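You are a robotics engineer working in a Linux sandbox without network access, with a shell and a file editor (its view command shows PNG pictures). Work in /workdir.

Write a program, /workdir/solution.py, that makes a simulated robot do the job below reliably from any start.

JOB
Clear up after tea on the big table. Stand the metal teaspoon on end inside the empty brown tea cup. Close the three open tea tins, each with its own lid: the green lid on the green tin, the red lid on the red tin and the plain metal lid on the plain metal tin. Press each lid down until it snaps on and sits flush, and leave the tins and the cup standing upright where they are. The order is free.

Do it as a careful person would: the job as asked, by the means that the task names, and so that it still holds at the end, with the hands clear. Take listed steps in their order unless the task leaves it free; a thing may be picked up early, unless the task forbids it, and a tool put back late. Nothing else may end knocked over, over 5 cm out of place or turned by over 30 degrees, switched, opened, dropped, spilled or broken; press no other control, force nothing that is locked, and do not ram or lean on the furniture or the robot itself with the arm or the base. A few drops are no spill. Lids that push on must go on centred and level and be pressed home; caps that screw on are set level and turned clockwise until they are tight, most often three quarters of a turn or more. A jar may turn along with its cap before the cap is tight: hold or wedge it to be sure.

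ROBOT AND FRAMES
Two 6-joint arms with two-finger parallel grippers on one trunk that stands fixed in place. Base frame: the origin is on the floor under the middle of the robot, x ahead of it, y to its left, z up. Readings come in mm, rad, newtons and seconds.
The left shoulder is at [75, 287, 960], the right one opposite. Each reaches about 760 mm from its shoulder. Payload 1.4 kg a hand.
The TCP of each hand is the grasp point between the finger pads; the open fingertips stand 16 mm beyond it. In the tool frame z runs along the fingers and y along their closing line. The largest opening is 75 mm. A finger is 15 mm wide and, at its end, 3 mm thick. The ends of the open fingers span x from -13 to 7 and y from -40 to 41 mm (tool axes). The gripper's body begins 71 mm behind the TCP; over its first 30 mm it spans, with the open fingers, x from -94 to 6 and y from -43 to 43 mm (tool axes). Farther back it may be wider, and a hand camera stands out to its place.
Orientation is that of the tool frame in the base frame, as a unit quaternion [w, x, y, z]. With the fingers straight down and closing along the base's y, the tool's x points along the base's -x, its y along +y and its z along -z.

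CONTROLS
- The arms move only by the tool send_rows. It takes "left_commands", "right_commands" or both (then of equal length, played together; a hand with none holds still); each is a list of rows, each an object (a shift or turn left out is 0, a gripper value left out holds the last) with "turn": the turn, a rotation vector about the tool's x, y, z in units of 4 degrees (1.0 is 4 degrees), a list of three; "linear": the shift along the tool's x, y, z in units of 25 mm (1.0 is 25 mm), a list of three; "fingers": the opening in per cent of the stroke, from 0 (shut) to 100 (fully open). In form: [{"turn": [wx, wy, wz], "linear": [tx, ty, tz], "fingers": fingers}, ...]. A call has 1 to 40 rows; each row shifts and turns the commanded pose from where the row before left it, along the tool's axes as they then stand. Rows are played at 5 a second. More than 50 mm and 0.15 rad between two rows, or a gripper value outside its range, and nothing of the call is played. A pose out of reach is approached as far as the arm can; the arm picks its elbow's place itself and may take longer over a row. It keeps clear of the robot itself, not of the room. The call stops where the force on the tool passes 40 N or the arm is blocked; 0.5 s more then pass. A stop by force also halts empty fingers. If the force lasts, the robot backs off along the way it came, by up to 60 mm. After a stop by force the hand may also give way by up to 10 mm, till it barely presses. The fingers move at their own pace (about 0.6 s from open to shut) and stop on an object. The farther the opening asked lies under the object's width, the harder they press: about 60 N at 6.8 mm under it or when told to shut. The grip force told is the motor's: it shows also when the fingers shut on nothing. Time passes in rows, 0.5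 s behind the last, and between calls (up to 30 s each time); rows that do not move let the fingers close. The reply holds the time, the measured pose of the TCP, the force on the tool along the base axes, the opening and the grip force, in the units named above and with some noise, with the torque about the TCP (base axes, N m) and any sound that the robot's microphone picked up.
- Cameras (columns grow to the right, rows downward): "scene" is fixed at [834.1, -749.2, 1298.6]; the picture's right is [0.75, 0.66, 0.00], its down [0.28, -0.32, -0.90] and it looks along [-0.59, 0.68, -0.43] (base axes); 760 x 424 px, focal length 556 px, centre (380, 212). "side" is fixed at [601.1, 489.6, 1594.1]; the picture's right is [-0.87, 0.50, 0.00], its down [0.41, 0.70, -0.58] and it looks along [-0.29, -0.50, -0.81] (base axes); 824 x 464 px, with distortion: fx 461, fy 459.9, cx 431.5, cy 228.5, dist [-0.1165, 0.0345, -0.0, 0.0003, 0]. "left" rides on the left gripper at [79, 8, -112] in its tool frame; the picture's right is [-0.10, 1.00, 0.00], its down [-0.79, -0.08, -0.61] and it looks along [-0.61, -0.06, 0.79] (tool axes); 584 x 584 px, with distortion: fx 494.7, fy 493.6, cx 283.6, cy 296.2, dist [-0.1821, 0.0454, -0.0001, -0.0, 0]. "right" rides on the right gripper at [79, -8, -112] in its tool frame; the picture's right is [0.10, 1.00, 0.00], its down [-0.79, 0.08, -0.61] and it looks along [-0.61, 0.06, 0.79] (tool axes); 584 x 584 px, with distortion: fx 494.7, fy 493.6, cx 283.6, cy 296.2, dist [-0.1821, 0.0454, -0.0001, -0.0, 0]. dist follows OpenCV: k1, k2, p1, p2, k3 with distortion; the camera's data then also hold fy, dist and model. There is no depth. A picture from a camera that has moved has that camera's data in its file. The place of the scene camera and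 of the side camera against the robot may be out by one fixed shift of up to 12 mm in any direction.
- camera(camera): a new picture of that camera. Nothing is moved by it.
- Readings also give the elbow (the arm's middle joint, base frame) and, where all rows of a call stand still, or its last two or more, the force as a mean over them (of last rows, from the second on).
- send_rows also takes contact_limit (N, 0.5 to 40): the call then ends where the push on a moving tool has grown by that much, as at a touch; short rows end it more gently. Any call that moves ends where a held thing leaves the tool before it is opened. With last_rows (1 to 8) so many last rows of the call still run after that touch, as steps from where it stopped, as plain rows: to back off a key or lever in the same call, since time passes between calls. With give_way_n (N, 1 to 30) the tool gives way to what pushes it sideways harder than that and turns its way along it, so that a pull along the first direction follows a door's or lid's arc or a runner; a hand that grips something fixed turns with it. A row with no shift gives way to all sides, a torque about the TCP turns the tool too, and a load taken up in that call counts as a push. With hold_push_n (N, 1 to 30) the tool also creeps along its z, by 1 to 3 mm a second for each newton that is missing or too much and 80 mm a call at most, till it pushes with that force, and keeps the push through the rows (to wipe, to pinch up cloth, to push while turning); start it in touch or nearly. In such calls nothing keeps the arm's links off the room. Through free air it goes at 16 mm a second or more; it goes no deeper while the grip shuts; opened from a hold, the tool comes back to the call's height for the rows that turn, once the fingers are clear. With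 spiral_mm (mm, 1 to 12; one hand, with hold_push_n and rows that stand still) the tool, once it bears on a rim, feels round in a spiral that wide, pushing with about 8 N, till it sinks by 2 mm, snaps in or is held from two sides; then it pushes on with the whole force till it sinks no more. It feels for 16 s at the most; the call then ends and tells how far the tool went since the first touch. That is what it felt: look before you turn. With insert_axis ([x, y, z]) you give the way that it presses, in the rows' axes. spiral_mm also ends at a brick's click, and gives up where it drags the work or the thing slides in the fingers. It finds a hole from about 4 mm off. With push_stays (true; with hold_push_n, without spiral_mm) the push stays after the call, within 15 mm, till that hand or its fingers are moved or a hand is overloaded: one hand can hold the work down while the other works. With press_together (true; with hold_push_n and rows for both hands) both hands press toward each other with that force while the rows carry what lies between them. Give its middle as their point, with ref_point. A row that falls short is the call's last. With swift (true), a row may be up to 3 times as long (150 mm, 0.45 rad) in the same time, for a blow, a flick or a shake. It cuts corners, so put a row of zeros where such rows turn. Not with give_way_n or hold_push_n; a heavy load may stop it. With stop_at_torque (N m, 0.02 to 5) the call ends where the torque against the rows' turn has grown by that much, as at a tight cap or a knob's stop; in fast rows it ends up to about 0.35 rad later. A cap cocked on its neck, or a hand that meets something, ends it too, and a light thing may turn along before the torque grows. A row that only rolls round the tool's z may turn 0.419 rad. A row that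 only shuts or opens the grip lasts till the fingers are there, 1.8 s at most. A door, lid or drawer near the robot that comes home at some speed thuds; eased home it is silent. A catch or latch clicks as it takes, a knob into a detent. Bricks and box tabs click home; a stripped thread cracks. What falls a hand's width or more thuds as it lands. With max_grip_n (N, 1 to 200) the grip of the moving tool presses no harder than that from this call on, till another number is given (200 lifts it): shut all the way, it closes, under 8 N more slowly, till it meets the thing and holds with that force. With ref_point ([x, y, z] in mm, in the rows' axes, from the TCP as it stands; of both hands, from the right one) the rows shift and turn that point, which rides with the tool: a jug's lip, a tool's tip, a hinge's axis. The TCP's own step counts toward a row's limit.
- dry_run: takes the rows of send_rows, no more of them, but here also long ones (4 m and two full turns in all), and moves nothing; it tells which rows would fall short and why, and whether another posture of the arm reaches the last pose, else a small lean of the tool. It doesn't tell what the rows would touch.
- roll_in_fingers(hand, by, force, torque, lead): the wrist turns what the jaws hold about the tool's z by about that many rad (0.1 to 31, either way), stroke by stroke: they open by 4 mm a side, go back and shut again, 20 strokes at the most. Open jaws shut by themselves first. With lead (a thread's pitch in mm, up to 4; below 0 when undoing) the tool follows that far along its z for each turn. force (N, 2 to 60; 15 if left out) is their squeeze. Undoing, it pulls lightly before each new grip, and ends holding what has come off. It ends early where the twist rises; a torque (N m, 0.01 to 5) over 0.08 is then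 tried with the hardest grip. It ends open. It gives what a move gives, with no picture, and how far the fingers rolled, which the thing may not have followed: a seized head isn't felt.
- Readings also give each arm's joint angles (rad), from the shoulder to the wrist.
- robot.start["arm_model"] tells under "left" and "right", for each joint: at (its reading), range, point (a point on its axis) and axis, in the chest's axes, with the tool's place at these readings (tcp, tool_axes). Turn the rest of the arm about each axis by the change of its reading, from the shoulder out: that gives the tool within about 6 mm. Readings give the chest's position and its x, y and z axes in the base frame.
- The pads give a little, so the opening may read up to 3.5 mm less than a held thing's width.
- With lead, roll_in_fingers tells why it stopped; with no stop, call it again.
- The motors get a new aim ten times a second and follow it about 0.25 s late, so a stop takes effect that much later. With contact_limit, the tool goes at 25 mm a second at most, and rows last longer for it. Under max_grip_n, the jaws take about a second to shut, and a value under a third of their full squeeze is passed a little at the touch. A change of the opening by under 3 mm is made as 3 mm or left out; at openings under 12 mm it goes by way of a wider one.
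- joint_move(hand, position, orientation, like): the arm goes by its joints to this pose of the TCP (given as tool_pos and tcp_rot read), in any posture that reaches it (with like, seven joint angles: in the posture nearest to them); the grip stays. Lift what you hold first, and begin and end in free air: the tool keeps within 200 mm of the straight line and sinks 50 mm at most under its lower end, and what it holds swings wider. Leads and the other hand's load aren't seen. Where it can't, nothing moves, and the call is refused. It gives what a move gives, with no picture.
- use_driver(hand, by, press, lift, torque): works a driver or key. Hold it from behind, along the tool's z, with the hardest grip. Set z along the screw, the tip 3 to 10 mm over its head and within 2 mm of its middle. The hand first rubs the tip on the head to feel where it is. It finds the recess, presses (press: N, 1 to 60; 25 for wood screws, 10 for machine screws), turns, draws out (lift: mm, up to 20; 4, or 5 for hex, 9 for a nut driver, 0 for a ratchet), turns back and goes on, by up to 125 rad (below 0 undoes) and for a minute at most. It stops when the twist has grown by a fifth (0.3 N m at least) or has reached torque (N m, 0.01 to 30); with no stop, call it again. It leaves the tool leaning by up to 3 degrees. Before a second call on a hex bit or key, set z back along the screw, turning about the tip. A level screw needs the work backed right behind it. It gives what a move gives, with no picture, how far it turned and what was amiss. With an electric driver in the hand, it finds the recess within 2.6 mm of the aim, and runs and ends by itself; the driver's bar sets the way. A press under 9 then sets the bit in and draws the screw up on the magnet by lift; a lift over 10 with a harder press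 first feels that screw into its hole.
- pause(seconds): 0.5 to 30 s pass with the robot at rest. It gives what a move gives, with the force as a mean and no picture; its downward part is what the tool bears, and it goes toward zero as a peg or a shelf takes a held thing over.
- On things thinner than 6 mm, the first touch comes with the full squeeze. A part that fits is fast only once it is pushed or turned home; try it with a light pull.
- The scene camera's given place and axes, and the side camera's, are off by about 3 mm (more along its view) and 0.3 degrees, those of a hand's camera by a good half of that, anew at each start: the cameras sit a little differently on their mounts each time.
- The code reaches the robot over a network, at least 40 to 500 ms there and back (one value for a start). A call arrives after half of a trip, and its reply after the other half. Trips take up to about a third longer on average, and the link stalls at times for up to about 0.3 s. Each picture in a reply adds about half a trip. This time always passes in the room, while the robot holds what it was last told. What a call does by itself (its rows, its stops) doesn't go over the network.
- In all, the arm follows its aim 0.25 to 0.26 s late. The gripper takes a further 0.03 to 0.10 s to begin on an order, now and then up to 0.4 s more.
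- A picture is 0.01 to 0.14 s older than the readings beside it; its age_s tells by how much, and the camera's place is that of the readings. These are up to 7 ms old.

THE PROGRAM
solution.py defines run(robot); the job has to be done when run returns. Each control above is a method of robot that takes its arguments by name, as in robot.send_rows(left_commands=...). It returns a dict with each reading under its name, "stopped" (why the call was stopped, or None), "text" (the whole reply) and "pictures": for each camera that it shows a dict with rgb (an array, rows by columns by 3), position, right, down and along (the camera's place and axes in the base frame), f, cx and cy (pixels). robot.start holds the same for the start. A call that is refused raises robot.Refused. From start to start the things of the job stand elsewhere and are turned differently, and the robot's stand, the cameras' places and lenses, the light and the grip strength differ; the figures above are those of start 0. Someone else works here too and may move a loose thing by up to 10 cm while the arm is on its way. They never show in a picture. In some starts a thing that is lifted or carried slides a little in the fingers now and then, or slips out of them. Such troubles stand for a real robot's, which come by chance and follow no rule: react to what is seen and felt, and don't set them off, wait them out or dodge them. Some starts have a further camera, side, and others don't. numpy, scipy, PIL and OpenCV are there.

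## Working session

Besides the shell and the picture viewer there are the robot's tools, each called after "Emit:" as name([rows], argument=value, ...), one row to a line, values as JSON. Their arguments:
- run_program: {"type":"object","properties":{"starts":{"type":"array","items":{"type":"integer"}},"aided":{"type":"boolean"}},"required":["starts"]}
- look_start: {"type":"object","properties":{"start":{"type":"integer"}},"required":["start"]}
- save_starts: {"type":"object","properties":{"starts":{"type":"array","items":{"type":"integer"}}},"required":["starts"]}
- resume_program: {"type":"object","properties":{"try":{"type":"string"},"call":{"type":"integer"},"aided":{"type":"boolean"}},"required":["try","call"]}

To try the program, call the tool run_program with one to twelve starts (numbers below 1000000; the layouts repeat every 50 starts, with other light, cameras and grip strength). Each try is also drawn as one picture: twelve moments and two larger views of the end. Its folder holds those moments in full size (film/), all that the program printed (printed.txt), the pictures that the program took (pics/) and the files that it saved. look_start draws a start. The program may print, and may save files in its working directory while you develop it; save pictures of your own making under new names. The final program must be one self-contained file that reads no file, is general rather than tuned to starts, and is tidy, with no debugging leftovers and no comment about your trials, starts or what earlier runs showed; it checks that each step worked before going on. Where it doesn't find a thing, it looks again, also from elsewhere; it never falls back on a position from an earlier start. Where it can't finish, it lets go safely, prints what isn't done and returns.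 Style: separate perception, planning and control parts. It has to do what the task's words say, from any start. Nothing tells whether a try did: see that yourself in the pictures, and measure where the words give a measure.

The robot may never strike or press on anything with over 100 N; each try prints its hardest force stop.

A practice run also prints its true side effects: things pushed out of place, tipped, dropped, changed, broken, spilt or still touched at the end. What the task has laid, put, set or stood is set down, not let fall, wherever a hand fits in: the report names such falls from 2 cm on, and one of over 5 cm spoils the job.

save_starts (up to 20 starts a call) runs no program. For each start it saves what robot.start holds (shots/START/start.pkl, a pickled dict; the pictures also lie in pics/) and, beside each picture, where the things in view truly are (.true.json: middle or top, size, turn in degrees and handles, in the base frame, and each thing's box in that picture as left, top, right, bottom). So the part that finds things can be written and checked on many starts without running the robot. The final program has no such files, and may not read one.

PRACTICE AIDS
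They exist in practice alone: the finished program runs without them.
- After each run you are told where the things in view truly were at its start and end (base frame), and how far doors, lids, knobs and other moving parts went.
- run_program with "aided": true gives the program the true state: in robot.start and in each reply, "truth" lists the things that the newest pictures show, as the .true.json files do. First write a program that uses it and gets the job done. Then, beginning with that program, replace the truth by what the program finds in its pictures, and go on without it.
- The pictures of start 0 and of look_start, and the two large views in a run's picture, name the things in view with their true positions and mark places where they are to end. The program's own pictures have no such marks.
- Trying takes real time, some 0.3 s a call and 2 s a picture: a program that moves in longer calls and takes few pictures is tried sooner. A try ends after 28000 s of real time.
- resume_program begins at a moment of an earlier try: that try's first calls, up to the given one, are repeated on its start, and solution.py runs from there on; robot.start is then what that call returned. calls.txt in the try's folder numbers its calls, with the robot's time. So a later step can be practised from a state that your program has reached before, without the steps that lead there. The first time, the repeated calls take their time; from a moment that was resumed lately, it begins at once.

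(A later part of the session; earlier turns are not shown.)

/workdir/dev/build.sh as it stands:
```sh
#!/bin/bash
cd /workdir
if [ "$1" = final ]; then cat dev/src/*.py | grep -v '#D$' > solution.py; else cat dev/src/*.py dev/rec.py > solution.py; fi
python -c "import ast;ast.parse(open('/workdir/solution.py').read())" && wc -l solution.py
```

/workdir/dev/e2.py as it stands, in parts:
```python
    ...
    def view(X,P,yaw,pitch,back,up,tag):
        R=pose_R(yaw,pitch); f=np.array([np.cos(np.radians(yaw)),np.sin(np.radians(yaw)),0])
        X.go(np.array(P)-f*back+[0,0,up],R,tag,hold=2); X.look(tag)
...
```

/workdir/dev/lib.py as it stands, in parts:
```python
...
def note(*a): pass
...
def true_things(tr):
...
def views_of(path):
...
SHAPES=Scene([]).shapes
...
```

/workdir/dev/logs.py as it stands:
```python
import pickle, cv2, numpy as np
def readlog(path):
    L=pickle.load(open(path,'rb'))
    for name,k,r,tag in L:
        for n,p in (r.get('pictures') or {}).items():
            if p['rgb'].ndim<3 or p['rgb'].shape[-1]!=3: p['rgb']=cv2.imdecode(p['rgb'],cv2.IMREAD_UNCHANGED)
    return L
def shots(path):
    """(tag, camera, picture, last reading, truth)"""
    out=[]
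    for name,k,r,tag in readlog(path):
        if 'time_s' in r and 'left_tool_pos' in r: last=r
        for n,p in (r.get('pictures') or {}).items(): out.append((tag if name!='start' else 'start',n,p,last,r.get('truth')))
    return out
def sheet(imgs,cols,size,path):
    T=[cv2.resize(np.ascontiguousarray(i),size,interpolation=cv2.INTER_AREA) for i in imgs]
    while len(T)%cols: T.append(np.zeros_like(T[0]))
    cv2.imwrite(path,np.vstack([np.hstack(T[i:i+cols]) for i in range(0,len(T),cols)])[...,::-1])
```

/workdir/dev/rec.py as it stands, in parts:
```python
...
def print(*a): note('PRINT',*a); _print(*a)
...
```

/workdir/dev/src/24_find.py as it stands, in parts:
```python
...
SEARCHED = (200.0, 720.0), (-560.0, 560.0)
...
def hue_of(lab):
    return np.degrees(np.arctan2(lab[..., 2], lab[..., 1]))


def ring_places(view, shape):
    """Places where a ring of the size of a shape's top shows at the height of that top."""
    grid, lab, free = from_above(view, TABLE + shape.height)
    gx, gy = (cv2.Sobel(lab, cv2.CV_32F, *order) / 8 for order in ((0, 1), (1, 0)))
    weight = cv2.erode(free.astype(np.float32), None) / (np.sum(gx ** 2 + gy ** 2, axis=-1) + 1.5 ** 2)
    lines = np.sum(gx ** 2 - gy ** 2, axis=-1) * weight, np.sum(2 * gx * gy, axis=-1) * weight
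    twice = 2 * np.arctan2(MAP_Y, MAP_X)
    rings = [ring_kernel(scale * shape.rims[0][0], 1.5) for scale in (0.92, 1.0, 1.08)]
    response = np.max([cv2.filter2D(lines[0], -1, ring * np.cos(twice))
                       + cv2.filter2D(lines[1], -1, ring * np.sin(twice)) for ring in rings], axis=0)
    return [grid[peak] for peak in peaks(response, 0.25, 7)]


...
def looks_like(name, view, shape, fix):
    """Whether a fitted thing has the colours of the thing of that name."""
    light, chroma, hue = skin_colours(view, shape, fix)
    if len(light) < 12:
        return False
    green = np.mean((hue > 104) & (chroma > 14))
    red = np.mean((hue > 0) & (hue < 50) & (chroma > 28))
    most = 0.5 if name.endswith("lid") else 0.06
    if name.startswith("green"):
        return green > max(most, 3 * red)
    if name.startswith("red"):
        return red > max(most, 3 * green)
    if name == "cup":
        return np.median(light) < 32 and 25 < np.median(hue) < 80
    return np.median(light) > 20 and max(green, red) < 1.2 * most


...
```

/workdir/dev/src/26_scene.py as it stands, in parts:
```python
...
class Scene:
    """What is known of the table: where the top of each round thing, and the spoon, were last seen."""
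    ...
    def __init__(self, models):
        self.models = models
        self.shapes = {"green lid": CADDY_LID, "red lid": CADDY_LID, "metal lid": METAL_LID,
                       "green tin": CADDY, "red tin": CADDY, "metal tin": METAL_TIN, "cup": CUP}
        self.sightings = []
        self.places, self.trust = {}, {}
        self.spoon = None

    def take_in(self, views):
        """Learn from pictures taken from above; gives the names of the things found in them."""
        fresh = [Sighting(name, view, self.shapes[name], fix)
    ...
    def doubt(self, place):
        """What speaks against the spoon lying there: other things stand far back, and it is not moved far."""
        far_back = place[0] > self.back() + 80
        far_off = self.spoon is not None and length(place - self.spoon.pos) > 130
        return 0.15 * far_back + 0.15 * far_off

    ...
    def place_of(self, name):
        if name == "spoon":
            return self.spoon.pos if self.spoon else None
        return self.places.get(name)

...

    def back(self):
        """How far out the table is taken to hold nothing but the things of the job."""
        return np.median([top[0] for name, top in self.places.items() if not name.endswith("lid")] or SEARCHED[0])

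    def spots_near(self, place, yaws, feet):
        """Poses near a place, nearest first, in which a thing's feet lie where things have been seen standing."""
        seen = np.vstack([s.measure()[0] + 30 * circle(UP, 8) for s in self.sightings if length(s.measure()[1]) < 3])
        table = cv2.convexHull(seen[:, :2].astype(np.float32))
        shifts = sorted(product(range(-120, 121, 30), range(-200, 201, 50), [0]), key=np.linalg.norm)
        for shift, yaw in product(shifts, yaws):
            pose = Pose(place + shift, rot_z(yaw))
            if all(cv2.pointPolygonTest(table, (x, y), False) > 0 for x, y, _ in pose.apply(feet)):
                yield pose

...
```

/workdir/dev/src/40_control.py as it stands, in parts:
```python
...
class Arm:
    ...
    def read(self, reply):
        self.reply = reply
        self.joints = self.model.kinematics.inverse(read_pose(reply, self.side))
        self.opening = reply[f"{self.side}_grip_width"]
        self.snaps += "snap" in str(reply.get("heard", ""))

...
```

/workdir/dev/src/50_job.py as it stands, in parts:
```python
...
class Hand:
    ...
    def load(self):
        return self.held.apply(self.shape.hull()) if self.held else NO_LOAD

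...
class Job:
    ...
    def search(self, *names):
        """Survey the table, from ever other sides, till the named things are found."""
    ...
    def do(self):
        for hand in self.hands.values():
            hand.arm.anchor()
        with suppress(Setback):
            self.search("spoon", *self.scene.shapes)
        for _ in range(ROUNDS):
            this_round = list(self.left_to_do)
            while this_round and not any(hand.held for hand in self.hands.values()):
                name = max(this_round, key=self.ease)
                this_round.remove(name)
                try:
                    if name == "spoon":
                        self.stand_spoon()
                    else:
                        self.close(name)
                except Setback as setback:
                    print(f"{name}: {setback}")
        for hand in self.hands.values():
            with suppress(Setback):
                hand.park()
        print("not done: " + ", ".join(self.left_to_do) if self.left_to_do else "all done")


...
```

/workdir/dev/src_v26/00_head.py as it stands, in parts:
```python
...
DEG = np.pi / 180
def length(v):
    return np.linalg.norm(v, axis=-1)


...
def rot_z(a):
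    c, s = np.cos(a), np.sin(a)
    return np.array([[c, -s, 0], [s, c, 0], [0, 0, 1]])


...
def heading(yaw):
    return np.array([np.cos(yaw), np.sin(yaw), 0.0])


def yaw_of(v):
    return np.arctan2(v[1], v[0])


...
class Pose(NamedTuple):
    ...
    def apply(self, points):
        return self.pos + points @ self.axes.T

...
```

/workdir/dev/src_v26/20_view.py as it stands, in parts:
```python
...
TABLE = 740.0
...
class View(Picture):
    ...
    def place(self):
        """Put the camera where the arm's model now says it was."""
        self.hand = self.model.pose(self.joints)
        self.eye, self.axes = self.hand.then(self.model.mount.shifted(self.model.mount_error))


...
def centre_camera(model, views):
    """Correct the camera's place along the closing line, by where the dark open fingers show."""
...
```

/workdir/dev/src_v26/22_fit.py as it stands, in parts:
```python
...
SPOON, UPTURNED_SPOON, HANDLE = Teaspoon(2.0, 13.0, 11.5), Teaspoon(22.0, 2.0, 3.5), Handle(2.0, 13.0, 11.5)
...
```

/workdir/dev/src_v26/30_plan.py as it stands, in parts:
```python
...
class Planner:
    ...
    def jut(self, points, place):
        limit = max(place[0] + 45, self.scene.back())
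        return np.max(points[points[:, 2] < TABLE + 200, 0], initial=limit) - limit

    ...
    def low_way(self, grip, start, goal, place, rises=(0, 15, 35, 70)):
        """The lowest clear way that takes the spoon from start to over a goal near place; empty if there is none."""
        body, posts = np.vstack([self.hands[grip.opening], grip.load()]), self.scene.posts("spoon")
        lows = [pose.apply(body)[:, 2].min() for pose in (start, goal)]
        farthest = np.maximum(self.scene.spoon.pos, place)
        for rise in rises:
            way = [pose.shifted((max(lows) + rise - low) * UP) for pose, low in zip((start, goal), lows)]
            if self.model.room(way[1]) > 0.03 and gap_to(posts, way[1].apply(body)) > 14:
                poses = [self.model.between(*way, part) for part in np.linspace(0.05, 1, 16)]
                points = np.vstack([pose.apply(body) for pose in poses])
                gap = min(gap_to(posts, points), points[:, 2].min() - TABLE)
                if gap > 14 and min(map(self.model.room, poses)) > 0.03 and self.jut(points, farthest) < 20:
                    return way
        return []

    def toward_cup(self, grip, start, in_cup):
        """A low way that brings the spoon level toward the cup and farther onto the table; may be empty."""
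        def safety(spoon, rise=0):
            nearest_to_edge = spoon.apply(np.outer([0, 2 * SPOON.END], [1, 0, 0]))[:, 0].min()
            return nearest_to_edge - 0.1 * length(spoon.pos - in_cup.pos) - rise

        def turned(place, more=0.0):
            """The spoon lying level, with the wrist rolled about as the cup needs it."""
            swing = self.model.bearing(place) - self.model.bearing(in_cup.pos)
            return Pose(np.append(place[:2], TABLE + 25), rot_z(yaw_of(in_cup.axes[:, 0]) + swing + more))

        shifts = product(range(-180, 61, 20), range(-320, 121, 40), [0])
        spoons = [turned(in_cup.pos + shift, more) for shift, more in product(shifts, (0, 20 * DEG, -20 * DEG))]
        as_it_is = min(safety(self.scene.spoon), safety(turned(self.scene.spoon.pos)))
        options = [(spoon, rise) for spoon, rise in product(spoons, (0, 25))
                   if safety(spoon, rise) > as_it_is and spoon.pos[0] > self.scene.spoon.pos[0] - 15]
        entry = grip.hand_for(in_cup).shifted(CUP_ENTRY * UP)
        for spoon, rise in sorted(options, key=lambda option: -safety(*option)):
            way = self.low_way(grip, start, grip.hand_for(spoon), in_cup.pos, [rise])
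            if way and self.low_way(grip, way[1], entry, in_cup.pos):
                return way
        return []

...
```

```bash
cd /workdir && cat > dev/t62.py <<'E'
import pickle,numpy as np,collections
np.set_printoptions(precision=2,suppress=True,linewidth=200)
D=pickle.load(open('/tmp/skin0.pkl','rb'))+pickle.load(open('/tmp/skin1.pkl','rb'))
print(collections.Counter((d['shape'],d['who']) for d in D))
print('wood',np.percentile([d['wood'] for d in D],[0,5,50,95,100]))
def show(title,fn,sel=lambda d:d['shape']=='caddy' and len(d['l'])>=12):
    print(title)
    for who in ('green tin','red tin','metal tin','other','cup'):
        x=[fn(d) for d in D if d['who']==who and sel(d)]
        if x: print('   %-10s %4d'%(who,len(x)),np.percentile(x,[0,1,3,10,25,50,75,90,97,99,100]))
show('now',lambda d:np.mean((d['h']>104)&(d['c']>14)))
show('h>95',lambda d:np.mean((d['h']>95)&(d['c']>14)))
show('h>90',lambda d:np.mean((d['h']>90)&(d['c']>14)))
for k in (14,18,22,26): show(f'rel>{k}',lambda d:np.mean((d['h']-d['wood']>k)&(d['c']>14)))
show('p80 rel',lambda d:np.percentile(np.where(d['c']>12,d['h']-d['wood'],0),80))
show('red',lambda d:np.mean((d['h']>0)&(d['h']<50)&(d['c']>28)))
show('dz',lambda d:d['dz']); show('score',lambda d:d['score'])
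E
python dev/t62.py
```

```text
Counter({('metal', 'metal tin'): 208, ('caddy', 'red tin'): 202, ('caddy', 'green tin'): 176, ('caddy', 'metal tin'): 37, ('metal', 'green tin'): 18, ('metal', 'red tin'): 14, ('caddy', 'other'): 4, ('caddy', 'cup'): 1})
wood [62.55 67.65 71.82 75.98 89.28]
now
   green tin   175 [0.   0.   0.   0.02 0.14 0.32 0.47 0.57 0.68 0.77 0.85]
   red tin     201 [0. 0. 0. 0. 0. 0. 0. 0. 0. 0. 0.]
   metal tin    35 [0.   0.   0.   0.   0.   0.   0.   0.01 0.02 0.05 0.06]
   other         4 [0.   0.   0.   0.   0.   0.   0.02 0.07 0.08 0.09 0.09]
h>95
   green tin   175 [0.   0.05 0.13 0.27 0.45 0.58 0.72 0.82 0.88 0.89 0.91]
   red tin     201 [0. 0. 0. 0. 0. 0. 0. 0. 0. 0. 0.]
   metal tin    35 [0.   0.   0.   0.   0.   0.   0.02 0.04 0.1  0.16 0.18]
   other         4 [0.03 0.03 0.03 0.03 0.03 0.04 0.06 0.08 0.09 0.09 0.09]
h>90
   green tin   175 [0.12 0.16 0.29 0.44 0.54 0.71 0.83 0.9  0.93 0.95 0.95]
   red tin     201 [0. 0. 0. 0. 0. 0. 0. 0. 0. 0. 0.]
   metal tin    35 [0.   0.   0.   0.   0.   0.01 0.03 0.1  0.15 0.2  0.22]
   other         4 [0.12 0.12 0.12 0.12 0.12 0.14 0.16 0.18 0.18 0.18 0.19]
rel>14
   green tin   175 [0.16 0.32 0.43 0.5  0.6  0.8  0.91 0.94 0.96 0.98 0.98]
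   red tin     201 [0. 0. 0. 0. 0. 0. 0. 0. 0. 0. 0.]
   metal tin    35 [0.   0.   0.   0.   0.01 0.05 0.09 0.13 0.15 0.24 0.29]
   other         4 [0.15 0.15 0.15 0.16 0.17 0.19 0.2  0.21 0.21 0.21 0.21]
rel>18
   green tin   175 [0.13 0.2  0.33 0.42 0.53 0.69 0.83 0.88 0.91 0.92 0.95]
   red tin     201 [0. 0. 0. 0. 0. 0. 0. 0. 0. 0. 0.]
   metal tin    35 [0.   0.   0.   0.   0.   0.   0.03 0.09 0.1  0.17 0.2 ]
   other         4 [0.12 0.12 0.12 0.12 0.12 0.14 0.16 0.17 0.18 0.18 0.19]
rel>22
   green tin   175 [0.   0.09 0.12 0.31 0.46 0.57 0.74 0.82 0.86 0.88 0.89]
   red tin     201 [0. 0. 0. 0. 0. 0. 0. 0. 0. 0. 0.]
   metal tin    35 [0.   0.   0.   0.   0.   0.   0.01 0.04 0.08 0.14 0.16]
   other         4 [0.03 0.03 0.03 0.03 0.03 0.07 0.12 0.12 0.12 0.12 0.12]
rel>26
   green tin   175 [0.   0.01 0.06 0.14 0.32 0.48 0.66 0.75 0.81 0.82 0.83]
   red tin     201 [0. 0. 0. 0. 0. 0. 0. 0. 0. 0. 0.]
   metal tin    35 [0.   0.   0.   0.   0.   0.   0.   0.02 0.05 0.06 0.06]
   other         4 [0.   0.   0.   0.   0.   0.02 0.06 0.08 0.09 0.09 0.09]
p80 rel
   green tin   175 [13.33 17.44 19.83 24.02 30.38 34.93 38.3  41.8  44.95 45.78 46.94]
   red tin     201 [-35.14 -30.85 -29.52 -27.71 -24.53 -18.33  -2.94  -0.6    1.15   1.87   2.92]
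   metal tin    35 [ 0.39  0.7   1.31  2.15  3.18  3.79  4.94  6.46  8.36 14.6  17.81]
   other         4 [ 5.19  5.22  5.28  5.49  5.95  9.36 13.25 14.58 15.2  15.38 15.47]
red
   green tin   175 [0. 0. 0. 0. 0. 0. 0. 0. 0. 0. 0.]
   red tin     201 [0.31 0.35 0.43 0.5  0.57 0.72 0.92 0.98 1.   1.   1.  ]
   metal tin    35 [0. 0. 0. 0. 0. 0. 0. 0. 0. 0. 0.]
   other         4 [0. 0. 0. 0. 0. 0. 0. 0. 0. 0. 0.]
dz
   green tin   175 [-22.37 -18.85 -15.78 -10.25  -5.16  -0.71   4.45   9.61  17.91  23.48  29.29]
   red tin     201 [-25.08 -24.88 -23.23 -15.65 -10.98  -2.73   5.33  10.54  16.26  25.39  29.07]
   metal tin    35 [-12.31 -11.34  -9.32   1.    11.95  16.51  21.71  25.5   26.81  27.    27.1 ]
   other         4 [0.07 0.08 0.08 0.11 0.15 2.86 5.69 5.96 6.09 6.13 6.14]
score
   green tin   175 [0.68 0.7  0.73 0.76 0.79 0.81 0.83 0.85 0.86 0.87 0.87]
   red tin     201 [0.71 0.74 0.74 0.78 0.8  0.83 0.85 0.86 0.88 0.89 0.9 ]
   metal tin    35 [0.68 0.68 0.68 0.68 0.68 0.69 0.7  0.71 0.72 0.73 0.73]
   other         4 [0.71 0.71 0.71 0.71 0.71 0.72 0.72 0.72 0.72 0.72 0.72]
```

```bash
cd /workdir && cat > dev/t63.py <<'E'
exec(open('/workdir/dev/lib.py').read())
import re
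seen={}
for run in sorted(glob.glob('runs/028*')+glob.glob('runs/025*')+glob.glob('runs/023*')+glob.glob('runs/019*')+glob.glob('runs/014*')):
    st=int(run.split('start')[1])
    S=[l for l in open(run+'/notes.txt') if '] survey' in l]
    for l in S:
        P={n:np.array([float(x),float(y)]) for n,x,y in re.findall(r"'([a-z ]+)': array\(\[ *(-?[\d.]+), *(-?[\d.]+)\]\)",l)}
        if len(P)==7: break
    yaws=np.arange(-70,70.1,1)*DEG
    def best(pts,f=np.ptp): 
        pts=np.array(pts); return round(min(yaws,key=lambda y:f(pts@heading(y)[:2]))/DEG)
    lids=[p for n,p in P.items() if n.endswith('lid')]; tins=[p for n,p in P.items() if n.endswith('tin')]
    print(st,len(S),len(P),'all ptp',best(list(P.values())),'all std',best(list(P.values()),np.std),'nocup',best(lids+tins),best(lids+tins,np.std),'lids',best(lids),'front',round(max(yaws,key=lambda y:(lambda d:d.min()-d.mean())(np.array(list(P.values()))@heading(y)[:2]))/DEG))
E
python dev/t63.py | column -c 200
```

```text
bash: column: command not found
Exception ignored on flushing sys.stdout:
BrokenPipeError: [Errno 32] Broken pipe
```

```bash
cd /workdir && python dev/t63.py | sed 's/all ptp//;s/all std//;s/nocup/|/;s/lids/|/;s/front/|/' | paste - - - | cut -c1-200
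```

```text
10 1 7  0  -2 | 0 2 | 1 | -1	11 1 7  -1  -3 | -1 0 | 0 | -2	12 3 7  1  4 | 1 -2 | 0 | -1
13 1 7  5  -1 | 5 1 | 0 | -2	14 1 7  -5  -8 | -1 0 | 0 | -2	15 1 7  1  -3 | 1 0 | 0 | -2
16 1 7  -2  -4 | -2 -4 | 0 | -2	17 1 7  -2  1 | -2 0 | 0 | -2	18 1 7  -2  -7 | -2 -4 | 0 | -2
19 1 7  -1  -2 | -1 0 | 0 | -2	8 2 7  -2  -5 | -2 -7 | -1 | -3	9 1 7  -1  -2 | -1 1 | 0 | -1
12 1 7  5  8 | 5 2 | 4 | 3	13 1 7  5  -1 | 5 1 | 0 | -2	20 1 7  -2  -4 | -2 -1 | 0 | -2
21 1 7  -2  0 | -2 1 | 0 | -2	22 1 7  2  -3 | 7 4 | 0 | -2	23 1 7  -1  -5 | -1 -2 | 0 | -2
24 1 7  1  -4 | 1 1 | -1 | -3	25 1 7  1  -5 | 4 3 | 0 | -2	26 1 7  -3  -7 | 1 2 | 0 | -2
27 1 7  5  -4 | 5 -1 | 0 | -3	28 1 7  -3  0 | -3 -5 | 0 | -2	29 1 7  -1  -1 | -1 -1 | -1 | -3
50 3 7  0  -2 | 0 -1 | 0 | -2	52 1 7  -3  2 | -3 -2 | 0 | -2	53 1 7  1  4 | 1 0 | 0 | -1
54 1 7  1  -4 | 3 1 | 0 | -2	56 1 7  -2  -1 | -2 -2 | 0 | -2	58 1 7  -2  -5 | -2 -6 | -1 | -3
62 1 7  1  3 | 1 -2 | 0 | -1	63 1 7  5  -1 | 5 1 | 0 | -2	64 1 7  -5  -9 | -2 -2 | 0 | -2
71 22 7  -2  0 | -2 2 | 0 | -2	72 1 7  2  -3 | 7 3 | 0 | -2	79 1 7  -1  -1 | -1 -1 | -1 | -3
12 2 7  1  4 | 1 -2 | 0 | -1	13 1 7  5  -1 | 5 1 | 0 | -2	50 1 7  0  -2 | 0 -1 | 0 | -2
55 1 7  -3  -8 | -3 -4 | -1 | -3	59 1 7  -1  -3 | -1 1 | 0 | -1	60 1 7  -2  -3 | -2 0 | 0 | -2
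61 1 7  -1  -4 | -1 0 | -1 | -2	65 1 7  0  -3 | 0 0 | 0 | -2	66 1 7  -1  -4 | -1 -4 | 0 | -2
67 1 7  -2  1 | -2 -1 | 0 | -2	71 2 7  -2  0 | -2 2 | 0 | -2	8 1 7  -3  -5 | -3 -7 | -1 | -3
135 2 7  -41  -35 | -41 -41 | -45 | -41	185 2 7  -41  -35 | -41 -40 | -45 | -41	235 3 7  -41  -34 | -41 -41 | -45 | -41
85 3 7  -40  -35 | -40 -41 | -45 | -41		
```

```bash
cd /workdir && python - <<'E'
def sub(f,a,b):
    s=open(f).read(); assert s.count(a)==1,(f,a,s.count(a)); open(f,'w').write(s.replace(a,b))
sub('dev/src/24_find.py','''def ring_places(view, shape):''','''def usual_hue(view):
    """The hue of most of the colourful part of a picture, which is that of the table's wood."""
    lab = view.lab[view.free > 0][::15]
    chroma = length(lab[:, 1:])
    return np.median(hue_of(lab[chroma >= np.median(chroma)]))


def ring_places(view, shape):''')
sub('dev/src/24_find.py','''    most = 0.5 if name.endswith("lid") else 0.06
''','''    most = 0.5 if name.endswith("lid") else 0.06
    if name == "green tin" and np.mean((hue > usual_hue(view) + 17) & (chroma > 14)) > 0.3:
        return True
''')
sub('dev/src/26_scene.py','''        self.spoon = None

    def take_in''','''        self.spoon = None
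        self.table_axes = np.eye(3)

    def take_in''')
sub('dev/src/26_scene.py','''        far_back = place[0] > self.back() + 80''','''        far_back = self.depth(place) > self.back() + 80''')
sub('dev/src/26_scene.py','''    def back(self):
        """How far out the table is taken to hold nothing but the things of the job."""
        return np.median([top[0] for name, top in self.places.items() if not name.endswith("lid")] or SEARCHED[0])
''','''    def square_up(self):
        """Take the table's near edge to run along the row in which the lids lie."""
        lids = np.array([top for name, top in self.places.items() if name.endswith("lid")])
        if len(lids) > 1:
            self.table_axes = rot_z(min(np.arange(-70, 71) * DEG, key=lambda yaw: np.ptp(lids @ heading(yaw))))

    def depth(self, points):
        """How far points lie toward the table's far side."""
        return points @ self.table_axes[:, 0]

    def back(self):
        """The depth up to which the table is taken to hold nothing but the things of the job."""
        tall = [self.depth(top) for name, top in self.places.items() if not name.endswith("lid")]
        return np.median(tall or SEARCHED[0])
''')
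sub('dev/src/26_scene.py','''Pose(place + shift, rot_z(yaw))''','''Pose(place + self.table_axes @ shift, rot_z(yaw))''')
sub('dev/src/30_plan.py','''        limit = max(place[0] + 45, self.scene.back())
        return np.max(points[points[:, 2] < TABLE + 200, 0], initial=limit) - limit''','''        limit = max(self.scene.depth(place) + 45, self.scene.back())
        return np.max(self.scene.depth(points[points[:, 2] < TABLE + 200]), initial=limit) - limit''')
sub('dev/src/30_plan.py','''        farthest = np.maximum(self.scene.spoon.pos, place)''','''        farthest = max(self.scene.spoon.pos, place, key=self.scene.depth)''')
sub('dev/src/30_plan.py','''spoon.apply(np.outer([0, 2 * SPOON.END], [1, 0, 0]))[:, 0].min()''','''self.scene.depth(spoon.apply(np.outer([0, 2 * SPOON.END], [1, 0, 0]))).min()''')
sub('dev/src/30_plan.py','''        shifts = product(range(-180, 61, 20), range(-320, 121, 40), [0])
''','''        shifts = np.array(list(product(range(-180, 61, 20), range(-320, 121, 40), [0]))) @ self.scene.table_axes.T
''')
sub('dev/src/30_plan.py','''spoon.pos[0] > self.scene.spoon.pos[0] - 15]''','''self.scene.depth(spoon.pos - self.scene.spoon.pos) > -15]''')
sub('dev/src/50_job.py','''            self.search("spoon", *self.scene.shapes)
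''','''            self.search("spoon", *self.scene.shapes)
        self.scene.square_up()
        note('table', yaw_of(self.scene.table_axes[:, 0]) / DEG)  #D
''')
E
grep -n 'pos\[0\]\|place\[0\]\|top\[0\]\|\[:, 0\]' dev/src/30_plan.py dev/src/26_scene.py dev/src/50_job.py | cut -c1-170
cat > dev/t64.py <<'E'
exec(open('/workdir/dev/lib.py').read())
for run in sys.argv[1:]:
    M,V=views_of(run+'/log.pkl'); V=V[:8]
    for n in M: centre_camera(M[n],[v for v in V if v.arm==n])
    sc=Scene(list(M.values())); found=sc.take_in(V); sc.square_up()
    T=dict(true_things(readlog(run+'/log.pkl')[0][2]['truth']))
    for v in V: T.update(v.truth)
    err=max(length(sc.place_of(n)[:2]-T[n]['centre'][:2]) for n in found if n in T)
    print(run[5:],'missing',set(SHAPES)-found|({'spoon'}-found),'err %.0f'%err,'table %.0f'%(yaw_of(sc.table_axes[:,0])/DEG),'hue %.0f-%.0f'%(min(map(usual_hue,V)),max(map(usual_hue,V))),flush=True)
E
export OMP_NUM_THREADS=1 OPENBLAS_NUM_THREADS=1; (timeout 570 python dev/t64.py runs/028* runs/025* runs/014* > /tmp/a.txt & timeout 570 python dev/t64.py runs/023* runs/019* > /tmp/b.txt & wait); cat /tmp/a.txt /tmp/b.txt | sed 's/missing set()//' | paste - - - | cut -c1-220
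```

```text
dev/src/30_plan.py:218:            return Pose(np.append(place[:2], TABLE + 25), rot_z(yaw_of(in_cup.axes[:, 0]) + swing + more))
dev/src/26_scene.py:142:        return points @ self.table_axes[:, 0]
dev/src/26_scene.py:163:            rows += [(*(self.spoon.pos + x * self.spoon.axes[:, 0])[:2], radius, TABLE + 14)
dev/src/50_job.py:293:        self.scene.spoon = Pose(np.append(fix.pos[:2], TABLE), rot_z(yaw_of(fix.axes[:, 0])))
dev/src/50_job.py:486:        note('table', yaw_of(self.scene.table_axes[:, 0]) / DEG)  #D
028_start135  err 10 table -45 hue 71-75	028_start185  err 7 table -45 hue 73-75	028_start235  err 13 table -45 hue 72-75
028_start85  err 14 table -45 hue 63-70	025_start12  err 5 table 0 hue 67-73	025_start13  err 4 table 0 hue 72-73
025_start50  err 7 table 0 hue 72-76	025_start55  err 6 table -1 hue 71-73	025_start59  err 5 table 0 hue 71-75
025_start60  err 5 table 0 hue 68-89	025_start61  err 6 table -1 hue 70-71	025_start65  err 7 table 0 hue 69-74
025_start66  err 5 table 0 hue 72-76	025_start67  err 7 table 0 hue 69-75	025_start71  err 8 table 0 hue 72-78
025_start8  err 6 table -1 hue 71-74	014_start10  err 5 table 0 hue 72-73	014_start11  err 5 table 0 hue 69-71
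014_start12  err 5 table 0 hue 67-73	014_start13  err 5 table 0 hue 72-73	014_start14  err 5 table 0 hue 72-75
014_start15  err 5 table 0 hue 69-70	014_start16  err 5 table 0 hue 69-71	014_start17  err 4 table 0 hue 69-73
014_start18  err 9 table 0 hue 74-78	014_start19  err 6 table 0 hue 71-82	014_start8  err 6 table -1 hue 71-74
014_start9  err 6 table 0 hue 71-72	023_start50  err 7 table 0 hue 72-76	023_start52  err 4 table -1 hue 68-72
023_start53  err 8 table 0 hue 75-77	023_start54  err 8 table 0 hue 66-70	023_start56  err 7 table -1 hue 69-72
023_start58  err 4 table -1 hue 68-70	023_start62  err 5 table 0 hue 71-75	023_start63  err 4 table 0 hue 67-75
023_start64  err 3 table 0 hue 67-71	023_start71  err 8 table 0 hue 72-78	023_start72  err 3 table 0 hue 69-71
023_start79  err 8 table -1 hue 69-71	019_start12  err 5 table 0 hue 67-73	019_start13  err 5 table 0 hue 72-73
019_start20  err 11 table 0 hue 71-77	019_start21  err 9 table 0 hue 69-76	019_start22  err 5 table 0 hue 72-74
019_start23  err 7 table 0 hue 71-76	019_start24  err 9 table -1 hue 72-74	019_start25  err 4 table 0 hue 73-75
019_start26  err 4 table 0 hue 71-74	019_start27  err 3 table -1 hue 70-72	019_start28  err 12 table 0 hue 71-73
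019_start29  err 10 table -1 hue 73-75		
```

```bash
cd /workdir && bash dev/build.sh && cp -r dev/src dev/src_v27
```

```text
1781 solution.py
```

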